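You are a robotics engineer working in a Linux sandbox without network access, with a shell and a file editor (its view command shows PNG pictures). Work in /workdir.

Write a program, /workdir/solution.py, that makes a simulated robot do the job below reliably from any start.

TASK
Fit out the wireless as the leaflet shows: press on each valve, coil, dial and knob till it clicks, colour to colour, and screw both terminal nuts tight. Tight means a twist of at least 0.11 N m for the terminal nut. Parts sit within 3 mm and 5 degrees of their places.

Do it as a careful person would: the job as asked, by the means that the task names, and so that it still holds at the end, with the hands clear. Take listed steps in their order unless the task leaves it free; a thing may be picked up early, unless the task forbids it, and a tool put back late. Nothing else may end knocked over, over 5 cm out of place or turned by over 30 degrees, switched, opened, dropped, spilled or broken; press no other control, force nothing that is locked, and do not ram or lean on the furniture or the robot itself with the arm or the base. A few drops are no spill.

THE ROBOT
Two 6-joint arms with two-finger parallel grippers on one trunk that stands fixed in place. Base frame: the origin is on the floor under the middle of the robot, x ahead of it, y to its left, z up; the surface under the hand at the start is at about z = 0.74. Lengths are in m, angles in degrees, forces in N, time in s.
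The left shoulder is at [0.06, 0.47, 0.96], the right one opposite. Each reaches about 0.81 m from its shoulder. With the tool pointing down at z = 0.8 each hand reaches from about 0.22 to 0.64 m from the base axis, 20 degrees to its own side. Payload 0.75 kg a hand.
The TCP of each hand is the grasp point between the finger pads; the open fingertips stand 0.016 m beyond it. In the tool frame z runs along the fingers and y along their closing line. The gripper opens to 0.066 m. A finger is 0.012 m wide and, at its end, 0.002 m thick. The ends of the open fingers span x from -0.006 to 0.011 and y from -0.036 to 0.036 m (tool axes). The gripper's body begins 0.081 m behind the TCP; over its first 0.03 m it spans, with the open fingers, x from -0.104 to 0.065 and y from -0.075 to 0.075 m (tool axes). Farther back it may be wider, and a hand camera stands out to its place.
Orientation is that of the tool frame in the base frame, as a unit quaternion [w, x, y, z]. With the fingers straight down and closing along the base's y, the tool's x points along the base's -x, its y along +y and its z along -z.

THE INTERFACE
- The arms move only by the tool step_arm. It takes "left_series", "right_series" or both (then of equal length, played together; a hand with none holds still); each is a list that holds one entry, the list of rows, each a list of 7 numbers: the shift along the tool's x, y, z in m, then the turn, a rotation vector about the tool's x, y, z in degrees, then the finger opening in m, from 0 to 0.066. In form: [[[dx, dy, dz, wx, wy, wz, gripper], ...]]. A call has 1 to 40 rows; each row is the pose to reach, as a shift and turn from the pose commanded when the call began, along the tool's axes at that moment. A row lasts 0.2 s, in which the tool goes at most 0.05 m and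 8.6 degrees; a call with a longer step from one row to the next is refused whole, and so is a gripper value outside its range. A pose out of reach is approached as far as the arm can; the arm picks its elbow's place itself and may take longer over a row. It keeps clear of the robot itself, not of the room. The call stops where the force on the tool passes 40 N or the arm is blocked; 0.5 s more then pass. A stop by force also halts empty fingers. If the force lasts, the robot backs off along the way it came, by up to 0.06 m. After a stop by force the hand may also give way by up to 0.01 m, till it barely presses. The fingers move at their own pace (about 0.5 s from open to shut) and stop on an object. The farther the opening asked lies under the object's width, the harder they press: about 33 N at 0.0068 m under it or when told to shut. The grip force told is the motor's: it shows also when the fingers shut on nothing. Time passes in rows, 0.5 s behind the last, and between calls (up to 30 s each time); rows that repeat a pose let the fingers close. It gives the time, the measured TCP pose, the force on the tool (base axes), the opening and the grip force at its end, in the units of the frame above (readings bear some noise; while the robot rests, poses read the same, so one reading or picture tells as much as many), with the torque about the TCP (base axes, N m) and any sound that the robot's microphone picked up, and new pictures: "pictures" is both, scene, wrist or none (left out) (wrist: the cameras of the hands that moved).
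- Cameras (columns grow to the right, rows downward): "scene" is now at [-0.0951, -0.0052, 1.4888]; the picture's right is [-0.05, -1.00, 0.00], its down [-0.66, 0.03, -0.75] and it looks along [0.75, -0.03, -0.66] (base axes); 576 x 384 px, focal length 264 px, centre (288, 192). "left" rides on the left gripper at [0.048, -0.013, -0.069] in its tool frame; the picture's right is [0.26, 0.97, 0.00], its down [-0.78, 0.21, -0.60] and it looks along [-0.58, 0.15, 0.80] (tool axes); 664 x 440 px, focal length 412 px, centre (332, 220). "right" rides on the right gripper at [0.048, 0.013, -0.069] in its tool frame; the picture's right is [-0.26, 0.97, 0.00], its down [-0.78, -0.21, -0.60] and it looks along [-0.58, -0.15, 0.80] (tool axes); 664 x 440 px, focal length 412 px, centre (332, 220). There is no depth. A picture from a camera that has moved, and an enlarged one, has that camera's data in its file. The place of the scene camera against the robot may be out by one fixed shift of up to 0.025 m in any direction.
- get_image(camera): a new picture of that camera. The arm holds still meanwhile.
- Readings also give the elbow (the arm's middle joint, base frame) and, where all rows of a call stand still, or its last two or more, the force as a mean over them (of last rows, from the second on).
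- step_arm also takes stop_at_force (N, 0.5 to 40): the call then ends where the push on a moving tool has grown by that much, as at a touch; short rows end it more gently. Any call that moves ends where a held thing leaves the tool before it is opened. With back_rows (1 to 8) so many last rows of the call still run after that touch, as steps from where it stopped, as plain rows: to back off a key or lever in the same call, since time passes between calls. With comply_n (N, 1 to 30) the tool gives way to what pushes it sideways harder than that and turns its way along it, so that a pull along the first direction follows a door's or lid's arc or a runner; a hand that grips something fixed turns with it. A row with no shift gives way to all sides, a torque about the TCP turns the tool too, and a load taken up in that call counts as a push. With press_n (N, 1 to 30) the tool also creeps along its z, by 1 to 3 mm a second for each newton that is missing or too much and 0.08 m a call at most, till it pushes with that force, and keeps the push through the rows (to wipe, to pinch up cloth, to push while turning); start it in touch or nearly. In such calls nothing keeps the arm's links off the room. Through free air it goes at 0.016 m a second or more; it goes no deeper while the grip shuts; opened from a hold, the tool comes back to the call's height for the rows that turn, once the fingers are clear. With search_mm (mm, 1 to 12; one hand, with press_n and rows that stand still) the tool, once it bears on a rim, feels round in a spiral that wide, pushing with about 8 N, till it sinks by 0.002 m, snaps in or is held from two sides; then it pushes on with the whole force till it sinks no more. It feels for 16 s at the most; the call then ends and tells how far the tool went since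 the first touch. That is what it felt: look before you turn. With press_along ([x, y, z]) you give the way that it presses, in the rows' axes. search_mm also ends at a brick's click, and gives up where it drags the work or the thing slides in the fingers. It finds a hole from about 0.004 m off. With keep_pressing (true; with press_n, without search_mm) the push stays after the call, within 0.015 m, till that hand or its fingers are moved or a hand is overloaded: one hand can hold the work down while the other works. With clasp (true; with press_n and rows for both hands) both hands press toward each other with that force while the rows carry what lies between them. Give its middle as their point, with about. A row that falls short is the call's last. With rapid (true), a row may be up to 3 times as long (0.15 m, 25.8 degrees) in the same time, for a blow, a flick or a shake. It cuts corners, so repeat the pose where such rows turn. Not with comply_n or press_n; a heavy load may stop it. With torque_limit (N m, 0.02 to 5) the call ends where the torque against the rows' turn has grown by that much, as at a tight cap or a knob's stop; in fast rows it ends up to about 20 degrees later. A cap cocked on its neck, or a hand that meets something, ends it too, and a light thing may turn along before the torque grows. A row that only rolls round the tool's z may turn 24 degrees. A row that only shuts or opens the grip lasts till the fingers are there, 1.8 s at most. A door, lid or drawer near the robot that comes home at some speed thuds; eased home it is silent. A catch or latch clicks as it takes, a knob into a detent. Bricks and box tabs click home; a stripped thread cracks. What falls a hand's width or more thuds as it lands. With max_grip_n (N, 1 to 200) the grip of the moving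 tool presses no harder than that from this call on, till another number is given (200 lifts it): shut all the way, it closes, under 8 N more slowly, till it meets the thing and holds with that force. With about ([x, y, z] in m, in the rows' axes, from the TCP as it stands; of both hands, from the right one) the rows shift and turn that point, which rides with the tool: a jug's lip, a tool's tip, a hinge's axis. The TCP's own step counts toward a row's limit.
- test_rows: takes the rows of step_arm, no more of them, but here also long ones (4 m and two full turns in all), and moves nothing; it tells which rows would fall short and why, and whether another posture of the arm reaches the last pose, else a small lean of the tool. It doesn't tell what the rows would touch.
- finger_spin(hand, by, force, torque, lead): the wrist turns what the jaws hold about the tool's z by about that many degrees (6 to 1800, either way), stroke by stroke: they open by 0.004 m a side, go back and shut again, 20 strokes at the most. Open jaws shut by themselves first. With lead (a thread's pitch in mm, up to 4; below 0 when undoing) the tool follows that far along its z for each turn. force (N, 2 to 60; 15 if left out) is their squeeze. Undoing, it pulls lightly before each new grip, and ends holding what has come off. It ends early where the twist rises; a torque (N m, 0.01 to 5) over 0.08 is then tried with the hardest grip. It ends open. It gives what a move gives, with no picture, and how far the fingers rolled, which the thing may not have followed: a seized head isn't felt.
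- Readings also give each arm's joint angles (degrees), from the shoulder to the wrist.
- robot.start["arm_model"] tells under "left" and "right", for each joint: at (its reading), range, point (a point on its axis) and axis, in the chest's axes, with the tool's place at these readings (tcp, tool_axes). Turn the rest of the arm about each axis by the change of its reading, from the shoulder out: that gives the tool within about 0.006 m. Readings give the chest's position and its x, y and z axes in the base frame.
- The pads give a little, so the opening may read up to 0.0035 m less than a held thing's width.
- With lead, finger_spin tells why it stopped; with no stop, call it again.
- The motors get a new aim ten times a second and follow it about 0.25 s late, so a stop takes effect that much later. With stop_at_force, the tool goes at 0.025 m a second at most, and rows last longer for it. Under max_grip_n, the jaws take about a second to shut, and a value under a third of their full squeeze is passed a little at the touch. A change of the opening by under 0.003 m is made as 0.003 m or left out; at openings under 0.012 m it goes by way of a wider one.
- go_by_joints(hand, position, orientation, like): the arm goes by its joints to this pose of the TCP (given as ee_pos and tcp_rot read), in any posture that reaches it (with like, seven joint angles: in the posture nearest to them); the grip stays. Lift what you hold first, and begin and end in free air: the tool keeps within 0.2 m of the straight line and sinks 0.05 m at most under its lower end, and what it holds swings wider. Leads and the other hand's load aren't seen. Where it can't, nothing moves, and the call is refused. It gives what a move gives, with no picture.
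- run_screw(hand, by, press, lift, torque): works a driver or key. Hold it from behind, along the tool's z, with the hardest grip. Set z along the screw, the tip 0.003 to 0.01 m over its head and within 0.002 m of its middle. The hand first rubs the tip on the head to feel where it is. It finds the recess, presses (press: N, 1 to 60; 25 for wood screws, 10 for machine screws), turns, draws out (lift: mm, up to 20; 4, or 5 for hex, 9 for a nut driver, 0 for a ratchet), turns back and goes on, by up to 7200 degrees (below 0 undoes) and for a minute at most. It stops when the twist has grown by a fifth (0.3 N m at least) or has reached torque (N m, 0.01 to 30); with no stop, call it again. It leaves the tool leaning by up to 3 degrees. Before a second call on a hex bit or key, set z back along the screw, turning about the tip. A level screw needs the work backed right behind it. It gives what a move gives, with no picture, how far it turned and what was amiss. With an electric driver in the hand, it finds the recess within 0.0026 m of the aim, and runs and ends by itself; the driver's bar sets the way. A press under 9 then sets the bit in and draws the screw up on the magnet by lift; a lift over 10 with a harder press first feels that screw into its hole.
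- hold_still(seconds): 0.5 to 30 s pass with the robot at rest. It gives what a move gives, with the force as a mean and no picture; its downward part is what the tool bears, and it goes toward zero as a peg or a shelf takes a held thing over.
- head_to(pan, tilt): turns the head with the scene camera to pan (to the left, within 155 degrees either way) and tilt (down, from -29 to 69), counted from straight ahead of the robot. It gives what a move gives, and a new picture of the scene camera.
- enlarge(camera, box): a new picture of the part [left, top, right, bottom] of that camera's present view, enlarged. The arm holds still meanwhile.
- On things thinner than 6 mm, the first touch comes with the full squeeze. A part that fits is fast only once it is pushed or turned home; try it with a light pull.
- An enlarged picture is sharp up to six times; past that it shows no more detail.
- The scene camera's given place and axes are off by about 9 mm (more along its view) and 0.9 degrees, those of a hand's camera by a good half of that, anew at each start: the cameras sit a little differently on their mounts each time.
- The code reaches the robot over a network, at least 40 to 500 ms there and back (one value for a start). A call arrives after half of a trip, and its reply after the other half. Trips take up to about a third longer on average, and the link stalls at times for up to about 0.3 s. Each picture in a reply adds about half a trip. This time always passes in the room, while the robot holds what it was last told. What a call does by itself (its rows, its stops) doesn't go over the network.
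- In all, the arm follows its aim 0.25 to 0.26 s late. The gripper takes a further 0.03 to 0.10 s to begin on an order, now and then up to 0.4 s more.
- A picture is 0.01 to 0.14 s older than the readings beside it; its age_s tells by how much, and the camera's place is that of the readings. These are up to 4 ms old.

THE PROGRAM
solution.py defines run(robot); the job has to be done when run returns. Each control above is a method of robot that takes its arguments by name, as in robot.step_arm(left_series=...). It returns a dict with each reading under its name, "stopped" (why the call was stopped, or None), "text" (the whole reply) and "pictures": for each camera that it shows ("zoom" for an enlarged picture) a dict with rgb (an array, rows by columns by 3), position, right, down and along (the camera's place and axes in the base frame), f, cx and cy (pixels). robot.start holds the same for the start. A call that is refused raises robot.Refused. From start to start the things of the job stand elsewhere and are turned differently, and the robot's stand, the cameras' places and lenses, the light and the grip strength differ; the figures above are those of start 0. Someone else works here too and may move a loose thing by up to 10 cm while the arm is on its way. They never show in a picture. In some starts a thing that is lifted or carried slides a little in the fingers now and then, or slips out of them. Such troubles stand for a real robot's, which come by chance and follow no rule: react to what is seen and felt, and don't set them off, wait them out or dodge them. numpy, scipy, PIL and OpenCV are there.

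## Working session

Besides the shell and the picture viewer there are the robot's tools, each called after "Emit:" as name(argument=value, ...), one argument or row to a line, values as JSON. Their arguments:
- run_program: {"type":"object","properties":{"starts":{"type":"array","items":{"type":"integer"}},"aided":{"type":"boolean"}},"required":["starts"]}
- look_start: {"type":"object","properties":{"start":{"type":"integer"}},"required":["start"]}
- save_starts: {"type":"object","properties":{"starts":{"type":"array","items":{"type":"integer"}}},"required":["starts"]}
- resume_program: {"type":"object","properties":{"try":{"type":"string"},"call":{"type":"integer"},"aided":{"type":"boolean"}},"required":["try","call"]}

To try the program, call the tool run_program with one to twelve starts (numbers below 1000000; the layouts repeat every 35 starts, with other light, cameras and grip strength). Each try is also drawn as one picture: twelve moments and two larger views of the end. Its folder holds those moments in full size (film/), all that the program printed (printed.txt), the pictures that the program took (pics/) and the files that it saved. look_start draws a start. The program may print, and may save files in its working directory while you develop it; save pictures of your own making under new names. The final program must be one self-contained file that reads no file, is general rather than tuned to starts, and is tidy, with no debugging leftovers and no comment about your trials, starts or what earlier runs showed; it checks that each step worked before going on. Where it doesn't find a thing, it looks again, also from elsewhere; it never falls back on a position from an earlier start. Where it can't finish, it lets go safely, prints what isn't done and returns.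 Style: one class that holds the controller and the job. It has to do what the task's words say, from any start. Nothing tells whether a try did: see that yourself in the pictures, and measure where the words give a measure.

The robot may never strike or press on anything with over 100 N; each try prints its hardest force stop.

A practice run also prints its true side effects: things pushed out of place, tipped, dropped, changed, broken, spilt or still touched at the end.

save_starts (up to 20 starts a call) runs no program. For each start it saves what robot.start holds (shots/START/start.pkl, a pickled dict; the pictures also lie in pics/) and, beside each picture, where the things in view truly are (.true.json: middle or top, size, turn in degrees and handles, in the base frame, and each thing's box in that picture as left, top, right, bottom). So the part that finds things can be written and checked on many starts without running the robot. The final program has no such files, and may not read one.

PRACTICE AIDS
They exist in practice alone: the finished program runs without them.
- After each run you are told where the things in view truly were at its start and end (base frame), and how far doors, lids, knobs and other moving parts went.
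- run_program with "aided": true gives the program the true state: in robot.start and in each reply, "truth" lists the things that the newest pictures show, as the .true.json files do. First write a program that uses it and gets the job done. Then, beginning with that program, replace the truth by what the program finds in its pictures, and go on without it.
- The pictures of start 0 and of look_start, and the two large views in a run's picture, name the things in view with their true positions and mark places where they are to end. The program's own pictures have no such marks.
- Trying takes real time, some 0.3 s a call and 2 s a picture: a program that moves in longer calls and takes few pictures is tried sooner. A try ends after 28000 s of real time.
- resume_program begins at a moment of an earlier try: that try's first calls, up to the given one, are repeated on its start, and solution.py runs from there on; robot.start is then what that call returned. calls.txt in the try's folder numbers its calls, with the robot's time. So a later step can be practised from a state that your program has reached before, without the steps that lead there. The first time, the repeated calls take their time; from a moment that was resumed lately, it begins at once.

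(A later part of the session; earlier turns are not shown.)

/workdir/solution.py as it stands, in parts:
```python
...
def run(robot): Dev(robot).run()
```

```bash
cd /workdir; cat dev2.py off.py tr.sh sh.py ed.py t7.py; ls runs | tail -20
```

```text
import pickle,time,atexit,cv2,traceback
import sol
from sol import *
np.set_printoptions(precision=1,suppress=True,linewidth=200)
D=np.radians
_settle=sol.settle
def settle_noted(view,part,mm,deg):
    r=_settle(view,part,mm,deg)
    if mm in(3,5): Dev.me.note('  S%d'%mm,part.kind.name,*(('%.2f'%r[0],(r[1].t-part.t)*1000) if r else ('NONE',)))
    return r
sol.settle=settle_noted
class Dev(Fitter):
    """logs everything; detail goes to trace.txt, only say() is printed"""
    def __init__(s,robot):
        Dev.me=s; s.log=[]; s.n=0; s.truth=robot.start.get('truth') or []; s.tr=open('trace.txt','w')
        super().__init__(robot)
        atexit.register(s.save)
    def save(s): pickle.dump(s.log,open('log.pkl','wb')); s.tr.flush()
    def snapshot(s):
        k=lambda p:(p.kind.name,*p[1:])
        return dict(state=s.state.copy(),doubt=s.doubt.astype(np.float64).copy(),mount=dict(s.mount),aim=dict(s.aim),astray={h:v.copy() for h,v in s.astray.items()},opening=dict(s.opening),last_seen=dict(s.last_seen),holder=s.holder,held=s.held and k(s.held),loose=[k(p) for p in s.loose],fitted=[PLACES.index(p) for p in s.fitted],tight=[PLACES.index(p) for p in s.tight],origin=s.origin and k(s.origin),calibrated=list(s.calibrated),head=s.head and (s.head.t,s.head.R,s.head.f))
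    def note(s,*a): print(s.n,*a,file=s.tr)
    def say(s,*a): print(s.n,*a); s.note(*a)
    def call(s,name,**k):
        before=s.snapshot()
        r=super().call(name,**k); s.n+=1
        if r.get('truth'): s.truth=r['truth']
        by=[f.name for f in traceback.extract_stack()[:-1] if f.filename.endswith('sol.py')]
        e={a:b for a,b in r.items() if a!='pictures'}; e.update(n=s.n,name=name,args=k,before=before,by=by)
        e['cams']={c:dict(p,rgb=cv2.imencode('.jpg',p['rgb'],[cv2.IMWRITE_JPEG_QUALITY,96,cv2.IMWRITE_JPEG_SAMPLING_FACTOR,cv2.IMWRITE_JPEG_SAMPLING_FACTOR_444])[1]) for c,p in (r.get('pictures') or {}).items()}
        s.log.append(e)
        if name=='step_arm':
            h='left' if 'left_series' in k else 'right'; x=''
            if s.holder==h:
                c=s.carrying(); pl=min(PLACES,key=lambda p:np.linalg.norm(s.on_panel(p).t-c.t)); d=(c.t-s.on_panel(pl).t)*1000
                if np.linalg.norm(d)<45: x='off %s tilt %.1f'%(d,np.degrees(np.arccos(min(1,c.R[2,2]))))
            s.note(h[0],'.'.join(b for b in by if b not in('run','fit','send','call','play')),len(k[h+'_series'][0]),'F',np.array(r[h+'_ft_force']),'Tz',r[h+'_wrist_torque'][2],'w',r[h+'_gripper_width'],x,r.get('heard') or '')
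        if r.get('stopped'): (s.note if 'screw' in by or 'search_mm' in k else s.say)('STOP',by[-4:-1],r['stopped'][:200])
        if any('out of reach' in a for a in r): s.note('SHORT')
        if r.get('heard') and r['heard']!='snap': s.say('heard',r['heard'])
        return r
    def see_wireless(s,c,p):
        f=super().see_wireless(c,p); s.fitnote('  W',c,f); return f
    def see_held(s,c,p):
        f=super().see_held(c,p); s.fitnote('  H',c,f); return f
    def fitnote(s,tag,c,f): s.note(tag,c,*(('%.2f/%d'%(f.agree,f.count),f.shift[:3]*1000,np.degrees(f.shift[3:])) if f else ('NONE',)))
    def look(s,place):
        ok=super().look(place); d=s.carrying().t-s.on_panel(place).t; k=s.thing(place.kind.name,s.carrying().t); w=s.thing('wireless'); x=''
        if k and w: x='true %s tilt %s'%((np.r_[k['centre'][:2],k['foot_top_z'][0]]-np.r_[w['centre'][:2],TABLE])*1000-turn(2,D(w['yaw']))@[*place.at,PANEL],k['tilt'])
        s.note('LOOK',d*1000,'tilt %.1f'%np.degrees(np.arccos(min(1,s.carrying().R[2,2]))),x); return ok
    def set_in(s,place,heading,feel):
        if s.flip and (PLACES.index(place)+s.flip)%2: feel=not feel
        ok=super().set_in(place,heading,feel); s.note('SETIN',place.kind.name.replace(' ','_'),'feel' if feel else 'sight',ok); return ok
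    flip=0
    def seems_gone(s,part):
        r=super().seems_gone(part); s.note('GONE?',r); return r
    def forecast(s,places):
        s.quiet=True; c=super().forecast(places); s.quiet=False; return c
    quiet=False
    def plan(s,place):
        g=super().plan(place)
        if not s.quiet: s.note('PLAN',PLACES.index(place),place.kind.name,g.hand,'lean %.0f cost %.0f'%(np.degrees(g.lean),g.cost),g.part.t*1000,g.goal.t*1000)
        return g
    def fit(s,place):
        super().fit(place); s.note('FITTED',place.kind.name)
    def screw(s,place):
        super().screw(place); s.note('TIGHT')
    def prepare(s):
        if s.n: s.note('PREPARE again')
        super().prepare(); m=s.missing()
        (s.say if m else s.note)('missing',[k.name for k in m])
    def attempt(s,step,*a):
        def wrapped(*a):
            try: step(*a)
            except Exception as e: s.say('MISHAP',type(e).__name__,str(e)[:150]); s.mishaps+=1; s.save(); raise
        if s.mishaps>s.patience: return False
        return super().attempt(wrapped,*a)
    mishaps=0; patience=6
    def run(s):
        todo=[p for p in PLACES if p not in s.fitted or (p.kind is NUT and p not in s.tight)]
        if len(todo)==len(PLACES): super().run()
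        else:
            for p in todo:
                if (p in s.fitted or s.attempt(s.fit,p)) and p.kind is NUT: s.attempt(s.screw,p)
        s.say('END fitted',len(s.fitted),'tight',len(s.tight),'t',s.reply['t']); s.save()
    def thing(s,name,near=None):
        c=[t for t in s.truth if name in t['name']]
        if near is not None: c.sort(key=lambda t:np.linalg.norm(np.array(t['centre'])[:2]-np.array(near)[:2]))
        return c[0] if c else None
    def resume(s,run,start,n):
        import glob
        L=pickle.load(open(glob.glob(f'/workdir/runs/{run:03d}_start{start}*/log.pkl')[0],'rb')); L={e['n']:e for e in L}; b=L[n+1]['before']
        K={p.kind.name:p.kind for p in PLACES}; P=lambda p:Part(K[p[0]],*p[1:])
        for k in ('state','doubt','mount','aim','astray','opening','last_seen','holder'): setattr(s,k,b[k])
        s.held=b['held'] and P(b['held']); s.loose=[P(p) for p in b['loose']]; s.fitted=[PLACES[i] for i in b['fitted']]; s.tight=[PLACES[i] for i in b['tight']]
        s.origin=b.get('origin') and P(b['origin']); s.calibrated=b.get('calibrated',list(SIDE)); s.ready=True
        s.head=b['head'] and View(None,*b['head'],0,{}); s.n=n
        s.reply=[e for k,e in L.items() if k<=n and 'left_ee_pos' in e][-1]
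        s.robot.start['pictures']=pickle.load(open(f'/workdir/shots/{start%35}/start.pkl','rb'))['pictures']
        return s
import pickle,glob,cv2,time
from sol import *
import sol
from mont import mont
np.set_printoptions(precision=1,suppress=True,linewidth=200)
KINDS={p.kind.name:p.kind for p in PLACES}
_c={}
def load(run,start):
    if (run,start) not in _c:
        _c.clear(); _c[run,start]=pickle.load(open(glob.glob(f'/workdir/runs/{run:03d}_start{start}/log.pkl')[0],'rb'))
    return _c[run,start]
def pic(e):
    (c,p),=list(e['cams'].items())[:1]
    return dict(p,rgb=cv2.imdecode(p['rgb'],1))
def cam(e): return e['args'].get('camera') or list(e['cams'])[0]
class R0: pass
def restore(run,start,n,when='before'):
    L=load(run,start); r=R0()
    r.start=dict([e for e in L[:n] if 'left_ee_pos' in e][-1],pictures=pickle.load(open(f'/workdir/shots/{start%35}/start.pkl','rb'))['pictures'])
    f=Fitter(r); s=L[n-1][when]
    for k in ('state','doubt','mount','aim','astray','opening','last_seen','holder'): setattr(f,k,pickle.loads(pickle.dumps(s[k])))
    P=lambda p:Part(KINDS[p[0]],*p[1:])
    f.held=s['held'] and P(s['held']); f.loose=[P(p) for p in s['loose']]; f.fitted=[PLACES[i] for i in s['fitted']]
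    if s.get('head'): f.head=View(None,*s['head'][:2],s['head'][-1],0,{})
    return f
def truth(run,start,n=10**6):
    T={}
    for e in load(run,start)[:n]:
        if e.get('truth'): T=e['truth']
    return T
def kind_of(t):
    for k in KINDS:
        if k in t['name']: return KINDS[k]
def draw(view,outline,t,R,s=1,crop=None,col=(0,255,255),im=None):
    if im is None: im=cv2.resize((255*(np.nan_to_num(view.rgb).clip(0,255)/255)**0.75).astype(np.uint8),None,fx=s,fy=s,interpolation=cv2.INTER_CUBIC)
    px=edges_in(view,outline,t,R)[1]
    for u in px: cv2.circle(im,tuple(int(a) for a in np.round(((u+.5)*s-.5)*8)),7,col,-1,cv2.LINE_AA,3)
    if crop:
        c=(project(view,t) if not len(px) else (px.min(0)+px.max(0))/2)*s; im=cv2.getRectSubPix(im,(crop,crop),(float(round(c[0])),float(round(c[1]))))
    return im
#!/bin/sh
# tr.sh run start from to [all]
f=$(ls -d runs/$(printf %03d $1)_start$2*/ | head -1)trace.txt
awk -v a=$3 -v b=$4 '$1>=a && $1<=b' $f | { if [ -z "$5" ]; then grep -v "^[0-9]*   [HWS]"; else cat; fi; } | cut -c1-170 | sed 's/set_in\.//; s/attempt.//; s/screw\./s./; s/travel.move/tm/; s/set_fingers/fing/; s/lower.nudge/ln/; s/  */ /g; s/\[ /[/g'
"""sh.py run start n... : draw held + wireless outlines after call n"""
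from off import *
import sys
run,s=int(sys.argv[1]),int(sys.argv[2]); ims=[]
L=load(run,s)
for n in map(int,sys.argv[3:]):
    e=L[n-1]; f=restore(run,s,n); g=restore(run,s,n+1); f.state=g.state; c=cam(e); v=f.view(c,pic(e))
    im=draw(v,wireless_outline,*f.wireless(),col=(255,0,255))
    if f.holder: k=f.carrying(); im=draw(v,k.kind.outline,k.t,k.R,im=im)
    ims.append(cv2.resize(im,(664,440)))
while len(ims)%2: ims.append(ims[0]*0)
cv2.imwrite('v/a.png',cv2.cvtColor(np.vstack([np.hstack(ims[i:i+2]) for i in range(0,len(ims),2)]),cv2.COLOR_RGB2BGR))
def sub(fn,a,b):
    fn=fn if '.' in fn else __import__('glob').glob(f'/workdir/src/{fn}_*.py')[0]
    s=open(fn).read(); assert s.count(a)==1,(fn,a,s.count(a)); open(fn,'w').write(s.replace(a,b))
def method(fn,name,new):
    """replace a whole def (method or function) by new text"""
    import re
    fn=__import__('glob').glob(f'/workdir/src/{fn}_*.py')[0]; s=open(fn).read()
    m=re.search(r'^( *)def '+name+r'\(',s,re.M); ind=m.group(1)
    e=re.search(r'\n\n+(?= {0,%d}\S)'%len(ind),s[m.start():]); end=m.start()+e.start() if e else len(s.rstrip('\n'))
    open(fn,'w').write(s[:m.start()]+new.strip('\n')+s[end:] if new.strip() else s[:m.start()]+s[end:].lstrip('\n'))
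from off import *
import json,sys
def layout(n):
    r=R0(); r.start=pickle.load(open(f'shots/{n}/start.pkl','rb')); f=Fitter(r); T={}
    for g in glob.glob(f'shots/{n}/pics/*.true.json'):
        j=json.load(open(g)); j=j if isinstance(j,list) else j.get('things') or list(j.values())[0]
        for t in j: T[t['name'],tuple(t.get('centre') or t.get('middle'))]=t
    for (name,c),t in T.items():
        if 'wireless' in name: f.state[WIRELESS]=c[0],c[1],np.radians(t['yaw'])
        elif kind_of(t): f.loose.append(Part(kind_of(t),np.r_[c[:2],TABLE],turn(2,np.radians(t['yaw']))))
    return f
if __name__=='__main__':
  for n in map(int,sys.argv[1:]):
    f=layout(n); out=[]; t0=time.time()
    if f.missing(): out.append('MISSING %s'%[k.name for k in f.missing()])
    for place in f.in_order():
        s=place.kind.name[0]
        for leg in range(3):
            try: g=f.plan(place)
            except RuntimeError as e: s+='X'; f.loose=[p for p in f.loose if p.kind is not place.kind or place.kind in(KNOB,NUT,DIAL)]; break
            f.loose=[p for p in f.loose if p is not g.part]
            q1=np.degrees(seed(g.hand,*f.grip_pose(g.part,g.lean,g.heading))[1]); s+='%s%d/%d'%(g.hand[0].upper(),round(np.degrees(g.lean)),g.cost)+('(%d)'%q1 if q1>64 else '')
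            if g.goal.t[2]>TABLE+.01: break
            f.loose.append(g.goal._replace(R=g.turned)); s+='>'
        f.fitted.append(place); out.append(s)
    print(n,' '.join(out),'%.0fs'%(time.time()-t0),flush=True)
026_start2
027_start0
027_start2
028_start0
029_start3
029_start4
029_start5
029_start6
029_start7
029_start8
030_start1
030_start10
030_start12
030_start13
030_start14
030_start16
030_start21
030_start25
030_start29
030_start33
```

```bash
cd /workdir; grep -n "PLAN\|SETIN\|LOOK\|MISHAP\|FITTED\|TIGHT" runs/030_start29/trace.txt | head -40; grep -h "PLAN.*nut" runs/029_*/trace.txt runs/030_*/trace.txt | cut -c1-70
```

```text
33:36 PLAN 0 terminal nut left lean 42 cost 1 [379.2 207.4 739.3] [478.4 -55.  800. ]
50:51 LOOK [ 0.3 -0.  38.4] tilt 1.0 true [-0.5  0.7 38. ] tilt 1
57:55 LOOK [-0.3  0.3 24.2] tilt 0.5 true [-0.5  0.7 23. ] tilt 1
68:63 LOOK [-0.4  0.5 11.1] tilt 0.8 true [-0.5  0.7 10. ] tilt 0
69:63 SETIN terminal_nut sight True
72:65 FITTED terminal nut
146:137 TIGHT
148:138 PLAN 1 terminal nut left lean 48 cost 4 [468.1 324.8 739.9] [ 466.1 -126.9  800. ]
165:153 LOOK [-3.4  2.7 30.4] tilt 1.3 true [-3.5  1.5 29. ] tilt 2
172:157 LOOK [-0.  -0.6 23.5] tilt 0.4 true [ 0.5 -0.5 23. ] tilt 1
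180:162 LOOK [ 1.6 -2.6 17.8] tilt 1.1 true [ 1.5 -3.5 17. ] tilt 0
181:162 SETIN terminal_nut sight False
188:166 LOOK [-0.7  0.3 19.7] tilt 0.5 true [-0.5  0.5 19. ] tilt 1
199:174 LOOK [-1.1  1.7 17. ] tilt 4.3 true [ 0.5 -0.5 15. ] tilt 6
200:174 SETIN terminal_nut sight False
207:178 LOOK [-1.3 -0.  21.7] tilt 1.3 true [ 0.5 -1.5 20. ] tilt 2
214:182 LOOK [ 1.5 -2.4 17.3] tilt 3.6 true [ 3.5 -4.5 16. ] tilt 2
215:182 SETIN terminal_nut feel False
222:186 LOOK [ 0.2  3.6 22.7] tilt 0.2 true [ 4.5  0.5 22. ] tilt 1
233:194 LOOK [ 2.8 -6.6 17.5] tilt 1.4 true [ 3.5 -7.5 17. ] tilt 2
234:194 SETIN terminal_nut sight False
241:198 LOOK [-5.5  0.8 22.6] tilt 1.1 true [-1.5 -2.5 22. ] tilt 0
250:203 LOOK [ 3.2 -2.7 11.6] tilt 1.2 true [ 8.5 -7.5 11. ] tilt 1
251:203 SETIN terminal_nut feel True
254:205 FITTED terminal nut
266:216 MISHAP RuntimeError the terminal nut is not in the fingers
284:235 MISHAP RuntimeError the terminal nut is not in the fingers
302:254 MISHAP RuntimeError the terminal nut is not in the fingers
322:275 MISHAP RuntimeError the terminal nut is not in the fingers
340:294 MISHAP RuntimeError the terminal nut is not in the fingers
362:317 MISHAP RuntimeError the terminal nut is not in the fingers
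374:330 PLAN 2 knob left lean 42 cost 1 [361.8 111.8 739.6] [564.1  26.7 796.5]
379:335 MISHAP RuntimeError the knob is no longer where it was
389:346 PLAN 2 knob left lean 36 cost 2 [347.   28.5 738.8] [564.1  26.7 796.5]
406:361 LOOK [ 1.2  1.1 37.8] tilt 0.8 true [ 1.1  1.3 37. ] tilt 0
413:365 LOOK [-2.  -1.8 19.9] tilt 0.5 true [-1.9 -1.7 20. ] tilt 0
423:372 LOOK [0.1 0.4 7.4] tilt 0.4 true [0.1 0.3 7. ] tilt 0
424:372 SETIN knob sight True
433:380 FITTED knob
30 PLAN 0 terminal nut left lean 51 cost 3 [401.3 214.5 739.5] [527.3 
126 PLAN 1 terminal nut left lean 12 cost 12 [362.9 263.5 739.1] [380.
145 PLAN 1 terminal nut right lean 12 cost 0 [381.1   0.5 740. ] [ 528
30 PLAN 0 terminal nut left lean 51 cost 3 [478.4 295.3 740.2] [509.8 
131 PLAN 1 terminal nut right lean 51 cost 10 [341.5 231.8 740.2] [ 52
145 PLAN 1 terminal nut left lean 12 cost 12 [339.7 230.6 740.2] [380.
164 PLAN 1 terminal nut right lean 12 cost 0 [380.8  -1.5 740. ] [ 520
30 PLAN 0 terminal nut left lean 48 cost 2 [392.8 218.5 739.6] [474.  
123 PLAN 1 terminal nut left lean 51 cost 10 [510.5 388.2 740.1] [ 483
134 PLAN 1 terminal nut left lean 3 cost 13 [495.4 335.5 739.9] [320. 
153 PLAN 1 terminal nut right lean 3 cost 0 [319.8  -1.  740. ] [ 484.
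30 PLAN 0 terminal nut left lean 51 cost 9 [335.3 319.5 739.3] [535.1 
148 PLAN 1 terminal nut right lean 51 cost 7 [351.1 212.5 742.5] [ 557
30 PLAN 0 terminal nut left lean 51 cost 9 [440.3 373.2 740. ] [ 544.5
121 PLAN 1 terminal nut left lean 12 cost 12 [396.9 303.1 739.5] [380.
140 PLAN 1 terminal nut right lean 15 cost 0 [380.7  -1.1 740. ] [ 558
30 PLAN 0 terminal nut left lean 42 cost 4 [358.6 260.  739.2] [501.9 
139 PLAN 1 terminal nut left lean 51 cost 8 [472.1 344.7 739.9] [ 497.
43 PLAN 0 terminal nut left lean 48 cost 4 [377.4 241.2 739.9] [524.6 
150 PLAN 1 terminal nut right lean 48 cost 2 [379.8 143.3 741.3] [ 502
30 PLAN 0 terminal nut left lean 51 cost 6 [570.1 385.4 740.6] [541.5 
134 PLAN 1 terminal nut left lean 12 cost 12 [387.9 184.8 740.6] [380.
153 PLAN 1 terminal nut right lean 12 cost 0 [381.5  -0.8 740. ] [ 542
33 PLAN 0 terminal nut left lean 48 cost 5 [379.2 243.9 739.9] [530.5 
90 PLAN 0 terminal nut left lean 45 cost 6 [391.9 237.8 739.9] [528.  
195 PLAN 1 terminal nut left lean 12 cost 12 [360.9 197.5 740.1] [380.
214 PLAN 1 terminal nut right lean 12 cost 0 [380.9   0.8 740. ] [ 512
239 PLAN 1 terminal nut right lean 6 cost 0 [303.8  15.4 739.5] [ 511.
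36 PLAN 0 terminal nut left lean 45 cost 5 [337.4 226.4 739. ] [527.5 
171 PLAN 1 terminal nut left lean 12 cost 12 [359.8 307.2 740.1] [380.
180 PLAN 1 terminal nut left lean 12 cost 12 [362.6 307.3 739.2] [380.
189 PLAN 1 terminal nut left lean 12 cost 12 [362.6 307.5 739.2] [380.
198 PLAN 1 terminal nut left lean 12 cost 12 [362.6 307.5 739.2] [380.
207 PLAN 1 terminal nut left lean 12 cost 12 [362.6 307.5 739.2] [380.
216 PLAN 1 terminal nut left lean 12 cost 12 [362.6 307.5 739.2] [380.
36 PLAN 0 terminal nut left lean 12 cost 12 [506.  397.4 740. ] [380. 
55 PLAN 0 terminal nut right lean 21 cost 0 [381.2  -1.6 740. ] [ 546.
161 PLAN 1 terminal nut left lean 12 cost 12 [350.7 211.4 739.4] [380.
180 PLAN 1 terminal nut right lean 12 cost 0 [381.1  -2.1 740. ] [ 557
36 PLAN 0 terminal nut left lean 51 cost 2 [401.8 244.3 740.3] [512.1 
134 PLAN 1 terminal nut left lean 12 cost 12 [449.3 275.5 740.9] [380.
153 PLAN 1 terminal nut right lean 12 cost 0 [380.5  -0.6 740. ] [ 520
36 PLAN 0 terminal nut left lean 12 cost 12 [414.8 334.6 739.5] [380. 
55 PLAN 0 terminal nut right lean 18 cost 0 [380.7   0.1 740. ] [ 530.
150 PLAN 1 terminal nut left lean 12 cost 12 [430.2 282.4 741.9] [380.
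169 PLAN 1 terminal nut right lean 12 cost 0 [381.3  -1.1 740. ] [ 543
30 PLAN 0 terminal nut left lean 48 cost 2 [449.9 350.2 740. ] [518.7 
149 PLAN 1 terminal nut left lean 12 cost 12 [365.7 283.6 739.8] [380.
168 PLAN 1 terminal nut right lean 12 cost 0 [381.7  -1.5 740. ] [ 505
36 PLAN 0 terminal nut left lean 42 cost 1 [379.2 207.4 739.3] [478.4 
138 PLAN 1 terminal nut left lean 48 cost 4 [468.1 324.8 739.9] [ 466.
36 PLAN 0 terminal nut left lean 12 cost 12 [333.  303.1 739.5] [380. 
45 PLAN 0 terminal nut left lean 12 cost 12 [333.  303.1 739.5] [380. 
54 PLAN 0 terminal nut left lean 12 cost 12 [333.  303.1 739.5] [380. 
63 PLAN 0 terminal nut left lean 12 cost 12 [333.  303.1 739.5] [380. 
72 PLAN 0 terminal nut left lean 12 cost 12 [333.  303.1 739.5] [380. 
81 PLAN 0 terminal nut left lean 12 cost 12 [333.  303.1 739.5] [380. 
90 PLAN 1 terminal nut left lean 12 cost 12 [333.  303.1 739.5] [380. 
99 PLAN 1 terminal nut left lean 12 cost 12 [333.  303.1 739.5] [380. 
108 PLAN 1 terminal nut left lean 12 cost 12 [333.  303.1 739.5] [380.
117 PLAN 1 terminal nut left lean 12 cost 12 [333.  303.1 739.5] [380.
126 PLAN 1 terminal nut left lean 12 cost 12 [333.  303.1 739.5] [380.
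135 PLAN 1 terminal nut left lean 12 cost 12 [333.  303.1 739.5] [380.
```

```bash
cd /workdir; cat runs/030_start29/printed.txt | head -30; ./tr.sh 30 29 28 75 all
```

```text
216 MISHAP RuntimeError the terminal nut is not in the fingers
Mishap: the terminal nut is not in the fingers.
235 MISHAP RuntimeError the terminal nut is not in the fingers
Mishap: the terminal nut is not in the fingers.
254 MISHAP RuntimeError the terminal nut is not in the fingers
Mishap: the terminal nut is not in the fingers.
275 MISHAP RuntimeError the terminal nut is not in the fingers
Mishap: the terminal nut is not in the fingers.
294 MISHAP RuntimeError the terminal nut is not in the fingers
Mishap: the terminal nut is not in the fingers.
317 MISHAP RuntimeError the terminal nut is not in the fingers
Mishap: the terminal nut is not in the fingers.
335 MISHAP RuntimeError the knob is no longer where it was
Mishap: the knob is no longer where it was.
Not done: a knob is not fitted; a knob is not fitted; a knob is not fitted; a dial is not fitted; a dial is not fitted; a purple coil is not fitted; a orange coil is not fitted; a red valve is not fitted; a yellow valve is not fitted; a green valve is not fitted; a blue valve is not fitted; a terminal nut is not tight.
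380 END fitted 3 tight 1 t 732.5
28 W scene 0.79/600 [0.1 0. -0. ] [0. -0. 0.]
31 l prepare.survey.survey_views.tm 9 F [-9.9 -0.4 -1.6] Tz 0.03 w 0.066 
33 l prepare.survey.survey_views.park.tm 9 F [9. -1.5 0.7] Tz 0.06 w 0.066 
34 r prepare.survey.survey_views.tm 9 F [-9.9 -2.2 -2.4] Tz -0.07 w 0.066 
36 r prepare.survey.survey_views.park.tm 9 F [9. 0.9 0.6] Tz 0.05 w 0.066 
36 missing []
36 PLAN 0 terminal nut left lean 42 cost 1 [379.2 207.4 739.3] [478.4 -55. 800. ]
37 l take.inspect.tm 9 F [-5.2 4.2 1.9] Tz 0.03 w 0.066 
39 l take.tm 7 F [-3.6 3.6 5.5] Tz -0.1 w 0.041 
40 l take.move 3 F [-4.8 3.1 5.4] Tz 0.08 w 0.041 
41 S3 terminal nut 0.75 [-0.3 0.3 -0. ]
42 l take.nudge 7 F [0.5 -1.8 4.7] Tz 0.09 w 0.041 
43 S3 terminal nut 0.72 [-0.5 -0.1 0.1]
44 l take.nudge 4 F [-4.7 4.2 5.2] Tz -0.1 w 0.041 
45 l take.close_on.fing 3 F [-2.5 3.9 5.8] Tz -0.12 w 0.0249 
46 l take.move 4 F [3.9 -3.5 -11.3] Tz -0.01 w 0.0249 
47 H left 0.76/80 [0.7 -0.4 0.2] [-0.7 -1.2 -0. ]
48 l tm 12 F [-10. 11.7 1.7] Tz 0.0 w 0.0249 off [-1. 1.1 38.9] tilt 0.2 
49 r watch.tm 10 F [-4. -5.9 1.6] Tz -0.04 w 0.066 
50 W left 0.72/142 [-0.3 -0.3 -0.2] [-0.1 -0. -0. ]
50 H left 0.67/80 [-0.1 0.1 -0.1] [0.5 0.4 -0. ]
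51 W right 0.69/309 [0.5 -1.9 -1.6] [-0.2 0. -0.1]
51 H right 0.74/18 [1.5 1.3 -0.3] [5.1 -2.6 0.2]
51 LOOK [0.3 -0. 38.4] tilt 1.0 true [-0.5 0.7 38. ] tilt 1
52 l move 4 F [1.6 -2.1 3.2] Tz -0.03 w 0.0249 off [-1.5 0.5 27.3] tilt 0.4 
53 l ln 3 F [-10.3 11.8 2.2] Tz -0.05 w 0.0249 off [-0.6 0.2 23.7] tilt 0.8 
54 W left 0.74/160 [-0.5 -0.1 -0.3] [-0.1 0.1 0. ]
54 H left 0.76/80 [-0.8 0.7 0.4] [-0.5 -0.1 -0. ]
55 W right 0.69/327 [1.7 0.8 0.3] [0.1 -0.2 -0. ]
55 H right 0.83/18 [1.3 1.3 -0.4] [5.7 -1.9 0.1]
55 LOOK [-0.3 0.3 24.2] tilt 0.5 true [-0.5 0.7 23. ] tilt 1
56 l ln 3 F [-7.4 8.8 1.4] Tz -0.01 w 0.0249 off [1.3 -0.9 21.1] tilt 0.5 
57 l ln 4 F [-5.1 6.8 -0.5] Tz 0.0 w 0.0249 off [0.6 0.5 19.9] tilt 1.0 
58 l ln 3 F [6.1 -7. -0.5] Tz -0.02 w 0.0249 off [0.5 0.9 18.2] tilt 0.9 
59 l ln 4 F [-6.8 9.9 3.3] Tz 0.02 w 0.0249 off [0.3 -0.6 16.6] tilt 0.7 
60 l ln 2 F [-8.2 10.1 3. ] Tz -0.02 w 0.0249 off [0.3 -0.7 15.2] tilt 0.7 
61 l ln 5 F [3.7 -2.2 7.8] Tz -0.03 w 0.0248 off [1.1 -0.5 10.9] tilt 0.3 
62 W left 0.74/145 [0.9 -0.5 0.2] [0. 0. -0.]
62 H left 0.77/80 [-1.1 1. 0.3] [-0.7 -0.3 -0. ]
63 W right 0.69/309 [0.2 1. -0.4] [0. -0.1 0.1]
63 H right 0.75/18 [0.4 0.8 0.3] [6.6 -2.9 0.4]
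63 LOOK [-0.4 0.5 11.1] tilt 0.8 true [-0.5 0.7 10. ] tilt 0
63 SETIN terminal_nut sight True
64 l let_go.ease 3 F [-1.8 3.6 -1.1] Tz 0.04 w 0.0248 off [-0.5 0.6 11.2] tilt 0.8 
65 l let_go.fing 3 F [-1.3 0.8 -0.9] Tz -0.06 w 0.0338 off [-0.7 0.3 11.4] tilt 0.9 
65 FITTED terminal nut
66 r park_both.park.tm 10 F [-6.4 -1.2 -4. ] Tz 0.03 w 0.066 
67 l park_both.park.tm 18 F [0.9 -1.2 -5.3] Tz 0.06 w 0.0338 
68 r s.tm 14 F [-15.6 -15.1 -1.2] Tz 0.02 w 0.044 
69 W right 0.81/218 [-2.9 0.7 0.7] [0.2 0.3 0.4]
70 r s.move 7 F [1.7 1. 4.4] Tz -0.04 w 0.044 
71 r s.grip_nut.fing 3 F [2.1 2.5 4. ] Tz -0.05 w 0.04 
72 r s.grip_nut.roll 6 F [-5.3 -5.2 -1.7] Tz 0.04 w 0.04 
73 r s.grip_nut.nudge 3 F [-16.4 -17. 0. ] Tz 0.0 w 0.04 
74 r s.grip_nut.ease 3 F [9.2 9.7 0.4] Tz 0.0 w 0.04 
75 r s.grip_nut.nudge 2 F [12.7 12.6 -0.2] Tz 0.0 w 0.04 
```

```bash
cd /workdir; ./tr.sh 30 29 150 206 all; python sh.py 30 29 49 50 51 152 153 156 157 2>&1 | tail -1; python sh.py 30 29 50 51 152 153 156 157
```

```text
150 l tm 19 F [-11.4 15.8 2.6] Tz 0.0 w 0.0244 off [-4.1 1.8 30.4] tilt 1.1 
151 r watch.tm 13 F [1.3 -0.3 5. ] Tz 0.2 w 0.066 
152 W left 0.77/127 [-0.5 -1.3 0.2] [-0.1 0. 0. ]
152 H left 0.70/80 [-0.3 0.2 0.1] [-0.4 -0.2 -0. ]
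153 W right 0.73/385 [3.1 2.4 0.7] [-0. -0.6 -0. ]
153 H right 0.66/23 [-2.2 -2.2 1.4] [3.8 4.9 -0.3]
153 LOOK [-3.4 2.7 30.4] tilt 1.3 true [-3.5 1.5 29. ] tilt 2
154 l move 4 F [-2.8 2.5 3. ] Tz 0.0 w 0.0244 off [-1.1 0.9 28.1] tilt 0.1 
155 l ln 3 F [-12.5 16.5 2.4] Tz 0.03 w 0.0244 off [-0.3 0.2 24. ] tilt 0.7 
156 W left 0.73/109 [-0.2 0.5 0.7] [0.2 0. 0. ]
156 H left 0.72/80 [0.3 -0.4 -0.2] [-0.5 -0.4 -0. ]
157 W right 0.72/371 [1.7 -0.2 -0.2] [0. -0.1 -0.2]
157 H right 0.63/20 [-1.4 -1. 0.5] [1.5 6.5 0.3]
157 LOOK [-0. -0.6 23.5] tilt 0.4 true [0.5 -0.5 23. ] tilt 1
158 l ln 3 F [-9.7 16.2 2.4] Tz -0.02 w 0.0244 off [0.1 -0.5 18.9] tilt 0.7 
159 l ln 3 F [-15.1 19.8 5.8] Tz 0.0 w 0.0244 off [0.3 -0.9 17.1] tilt 0.6 
160 l ln 5 F [7. -12.2 6.7] Tz -0.04 w 0.0244 off [2.3 -3.7 17.3] tilt 1.0 
161 W left 0.79/92 [0.4 -0.6 0.1] [0.1 -0. -0.1]
161 H left 0.71/80 [-0.2 0.1 0. ] [-0.3 -0.2 -0. ]
162 W right 0.73/349 [0.4 1. 0.3] [0.2 0. 0.1]
162 H right NONE
162 LOOK [1.6 -2.6 17.8] tilt 1.1 true [1.5 -3.5 17. ] tilt 0
162 SETIN terminal_nut sight False
163 l move 7 F [1. -0.9 3.6] Tz -0.03 w 0.0244 off [-0. 0.5 28.6] tilt 0.2 
164 l ln 3 F [2.1 -2.2 2.5] Tz -0.02 w 0.0244 off [-1.2 1. 20.9] tilt 0.3 
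165 W left 0.76/98 [-0.2 0. 0.6] [-0. -0. -0.]
165 H left 0.73/80 [0.2 -0.2 -0.2] [-0.1 -0.2 -0. ]
166 W right 0.71/370 [0.1 -0.2 -0.3] [-0.1 -0.1 -0.2]
166 H right 0.67/21 [-2.9 -4.3 2. ] [-0.7 4.8 0.2]
166 LOOK [-0.7 0.3 19.7] tilt 0.5 true [-0.5 0.5 19. ] tilt 1
167 l ln 3 F [-11.3 16.4 1.7] Tz 0.02 w 0.0244 off [-0.8 0.1 18.6] tilt 0.8 
168 l ln 3 F [-12.5 16. 3.1] Tz -0.01 w 0.0244 off [0.8 -0.8 18.1] tilt 0.8 
169 l ln 3 F [-6.6 9.2 0. ] Tz 0.05 w 0.0244 off [1.2 -0.3 19.3] tilt 1.0 
170 l ln 3 F [6. -9.6 -0.4] Tz 0.02 w 0.0244 off [0.8 -0.6 19.4] tilt 1.1 
171 l ln 4 F [7.1 -8.7 3.6] Tz -0.02 w 0.0243 off [0.2 -0.3 15.8] tilt 0.7 
172 l ln 4 F [-11.8 17.7 9.1] Tz -0.01 w 0.0243 off [0.4 -0.8 15.5] tilt 0.5 
173 W left 0.72/84 [-0.3 0.3 -0.9] [0. 0.1 0.2]
173 H left 0.63/80 [-0.3 0.7 0.2] [0.5 -0.2 -0. ]
174 W right 0.74/353 [-0.2 0.5 -0.2] [0. 0. 0.2]
174 H right NONE
174 LOOK [-1.1 1.7 17. ] tilt 4.3 true [0.5 -0.5 15. ] tilt 6
174 SETIN terminal_nut sight False
175 l move 8 F [-6.7 10.6 2.2] Tz 0.03 w 0.0243 off [-2. 1.6 25.4] tilt 0.6 
176 l ln 3 F [-11.3 16.4 3.3] Tz 0.07 w 0.0243 off [-0.5 0.3 22.3] tilt 0.8 
177 W left 0.76/112 [0. -0.2 0.6] [-0. -0.1 -0.1]
177 H left 0.61/80 [-2.1 0.7 0.3] [0.2 0.5 0.1]
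178 W right 0.73/363 [-0.1 -0.2 0.1] [-0.1 -0.1 -0.1]
178 H right NONE
178 LOOK [-1.3 -0. 21.7] tilt 1.3 true [0.5 -1.5 20. ] tilt 2
179 l ln 3 F [-12.3 13.9 2.4] Tz -0.01 w 0.0243 off [-0.1 0.2 19.2] tilt 1.5 
180 l feel 3 F [-7.4 11.3 14. ] Tz -0.01 w 0.0243 off [1.8 -3.2 16.5] tilt 2.2 
181 W left 0.76/113 [-0.5 -0.6 -1.4] [-0.2 0.2 0.3]
181 H left 0.59/80 [-2.6 0.4 0.2] [0.2 0.4 0. ]
182 W right 0.74/349 [0.1 0.5 0.2] [0.1 0.1 0.2]
182 H right NONE
182 LOOK [1.5 -2.4 17.3] tilt 3.6 true [3.5 -4.5 16. ] tilt 2
182 SETIN terminal_nut feel False
183 l move 9 F [1.3 -0.6 3.4] Tz 0.01 w 0.0243 off [2.6 1.4 36.1] tilt 0.3 
184 l ln 5 F [-1.2 2.3 4.2] Tz -0.01 w 0.0243 off [2. 2.1 23.5] tilt 0.4 
185 W left 0.70/145 [-0.1 -0.5 1. ] [0.1 -0.1 -0.2]
185 H left 0.60/80 [-3.8 3.3 0.5] [-0.2 0.1 0. ]
186 W right 0.73/364 [0.1 -0.4 0.3] [-0. -0.1 -0.4]
186 H right NONE
186 LOOK [0.2 3.6 22.7] tilt 0.2 true [4.5 0.5 22. ] tilt 1
187 l ln 3 F [-10.9 14.5 3.3] Tz 0.09 w 0.0243 off [0.5 0.7 19.7] tilt 0.4 
188 l ln 2 F [-10.4 14.3 3.5] Tz 0.03 w 0.0243 off [1. -0.2 19.8] tilt 0.4 
189 l ln 3 F [4. -3.8 0.2] Tz 0.04 w 0.0243 off [-2.3 -1.3 18.3] tilt 0.5 
190 l ln 4 F [-10.8 11.7 5.5] Tz -0.03 w 0.0243 off [-2.3 -2.3 17.1] tilt 0.4 
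191 l ln 2 F [-10.4 10.9 6.9] Tz -0.07 w 0.0243 off [-1.2 -2.8 17. ] tilt 0.2 
192 l ln 5 F [1.6 -2.2 6.3] Tz -0.08 w 0.0243 off [-0.2 -4.5 16.9] tilt 1.1 
193 W left 0.73/130 [-0. -0.6 -0.2] [0. -0. 0.2]
193 H left 0.60/80 [-1.3 1.2 0.4] [0.1 -0.1 0.1]
194 W right 0.73/345 [0.1 0.6 -0.2] [0.1 0.1 0.2]
194 H right 0.72/17 [-1.4 -2.6 2.3] [3.7 2.5 0.3]
194 LOOK [2.8 -6.6 17.5] tilt 1.4 true [3.5 -7.5 17. ] tilt 2
194 SETIN terminal_nut sight False
195 l move 8 F [-6.7 8.2 2.6] Tz -0.02 w 0.0243 off [3. 4.2 30.1] tilt 0.9 
196 l ln 6 F [-8.5 10.6 4.3] Tz -0.02 w 0.0243 off [-2.6 -1.3 22.8] tilt 0.8 
197 W left 0.71/144 [0.1 0.1 -0.2] [-0.1 0.1 0.1]
197 H left 0.60/80 [-4.3 4.2 0.6] [0.1 0.1 -0. ]
198 W right 0.71/370 [-0.4 -0.3 0.1] [-0.1 -0.1 -0.3]
198 H right NONE
198 LOOK [-5.5 0.8 22.6] tilt 1.1 true [-1.5 -2.5 22. ] tilt 0
199 l ln 5 F [-9.8 8.4 4.4] Tz -0.04 w 0.0243 off [-0.4 1.5 18.4] tilt 0.9 
200 l ln 2 F [-9.9 10. 5.6] Tz -0.05 w 0.0243 off [-0.3 0.8 17.2] tilt 0.9 
201 l feel 3 F [-2.7 1.3 0.1] Tz -0.02 w 0.0243 off [4.7 -4.4 11.3] tilt 1.1 
201 STOP ['fit', 'set_in', 'feel'] stopped in row 3 (left hand): it sank and bears again, or is held from two sides; the commanded pose is now the measured one
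202 W left 0.73/117 [0.1 -0.8 0.4] [-0. -0. 0.]
202 H left 0.52/80 [-0.9 0.8 0.6] [-0. -0.1 0. ]
203 W right 0.74/329 [-0. 0.4 -0.1] [0.1 0.2 0.2]
203 H right NONE
203 LOOK [3.2 -2.7 11.6] tilt 1.2 true [8.5 -7.5 11. ] tilt 1
203 SETIN terminal_nut feel True
204 l let_go.ease 3 F [-3. 2.1 -3.1] Tz 0.03 w 0.0243 off [3.4 -4.2 14.1] tilt 1.5 
205 l let_go.fing 3 F [4.8 -2.7 -3.7] Tz -0.02 w 0.0343 off [4.7 -4.9 16. ] tilt 1.9 
205 FITTED terminal nut
206 r park_both.park.tm 14 F [0.8 0. -6.3] Tz 0.0 w 0.066 
IndexError: list index out of range
```

View /workdir/v/a.png

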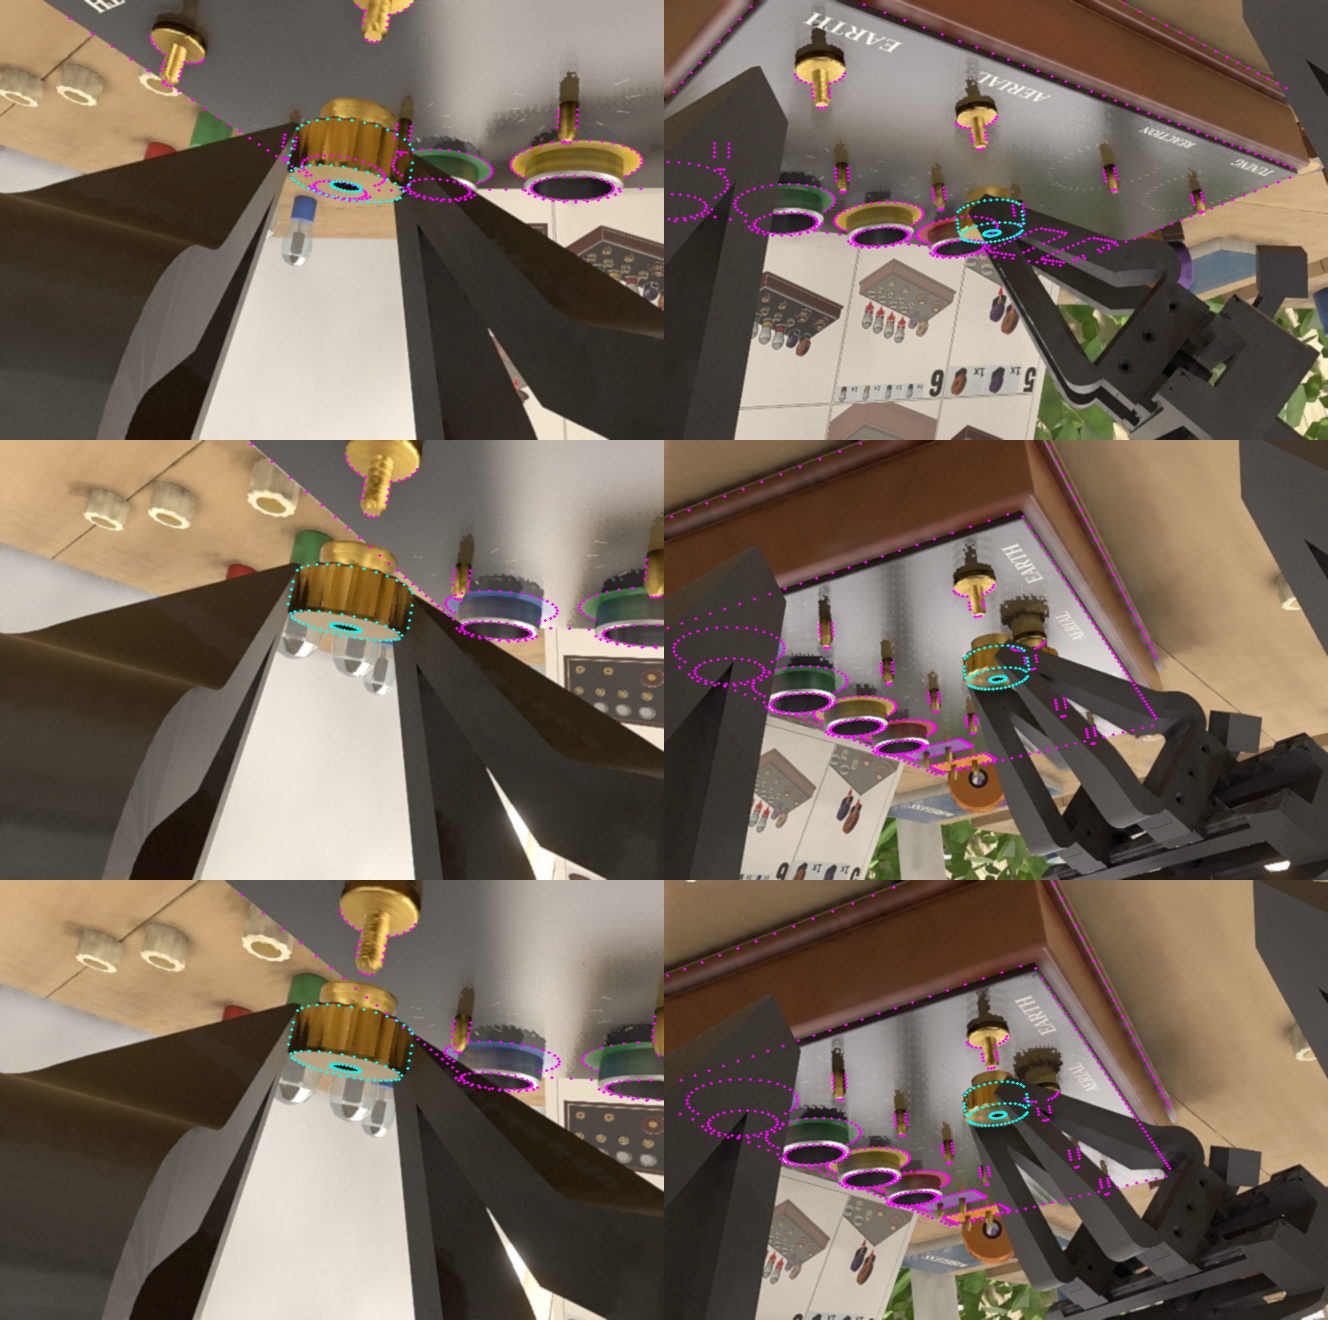

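```bash
cd /workdir; cat > st.py <<'EOF'
"""st.py run.. : set-in attempts per kind and lean"""
import glob,sys,collections,re
S=collections.defaultdict(list)
for r in sys.argv[1:]:
  for f in sorted(glob.glob(f'runs/{int(r):03d}_start*/trace.txt')):
    cur=None; n=0
    for l in open(f):
        w=l.split()
        if len(w)<2: continue
        if w[1]=='PLAN':
            if n: S[cur[0]].append((cur[1],cur[2],'%dX'%n,f.split('start')[1].split('/')[0]))
            m=re.search(r'PLAN \d+ (.*) (left|right) lean (\d+)',l); cur=(m[1].split()[-1],m[2][0],int(m[3])); n=0
        if w[1]=='SETIN': n+=1
        if w[1]=='FITTED': S[cur[0]].append((cur[1],cur[2],str(n),f.split('start')[1].split('/')[0])); n=0
for k,v in S.items():
    print(k,len(v),collections.Counter(a[2] for a in v).most_common())
    if k=='nut' or '-v' in sys.argv: print('  ',' '.join('%s%d:%s'%a[:3] for a in sorted(v,key=lambda a:a[1])))
    else: print('  ',' '.join('%s%d:%s(s%s)'%a for a in sorted(v,key=lambda a:a[1]) if a[2]!='1'))
EOF
python st.py 29; python st.py 30
```

```text
nut 12 [('1', 11), ('2', 1)]
   r3:1 r12:1 r12:1 r15:1 l42:2 l48:1 l51:1 l51:1 l51:1 r51:1 l51:1 l51:1
knob 25 [('1', 24), ('8X', 1)]
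   l33:8X(s5)
dial 12 [('1', 12)]
   
coil 12 [('1', 11), ('2', 1)]
   l45:2(s7)
valve 24 [('1', 19), ('2', 5)]
   r39:2(s4) r45:2(s8) r48:2(s6) r54:2(s4) r72:2(s7)
nut 17 [('1', 12), ('2', 3), ('3', 1), ('5', 1)]
   r6:1 r12:2 r12:1 r12:2 r12:1 r12:1 r18:1 r21:1 l42:1 l45:1 l45:1 l48:1 r48:3 l48:2 l48:5 l51:1 l51:1
knob 31 [('1', 30), ('2', 1)]
   l51:2(s13)
dial 12 [('1', 11), ('2', 1)]
   l24:2(s14)
coil 12 [('1', 5), ('2', 5), ('3', 1), ('5', 1)]
   l45:5(s14) l45:2(s21) l54:2(s25) l60:2(s21) l63:2(s10) l66:3(s1) l66:2(s12)
valve 24 [('1', 20), ('2', 2), ('3', 2)]
   r33:2(s25) r45:3(s25) r48:2(s14) r66:3(s25)
```

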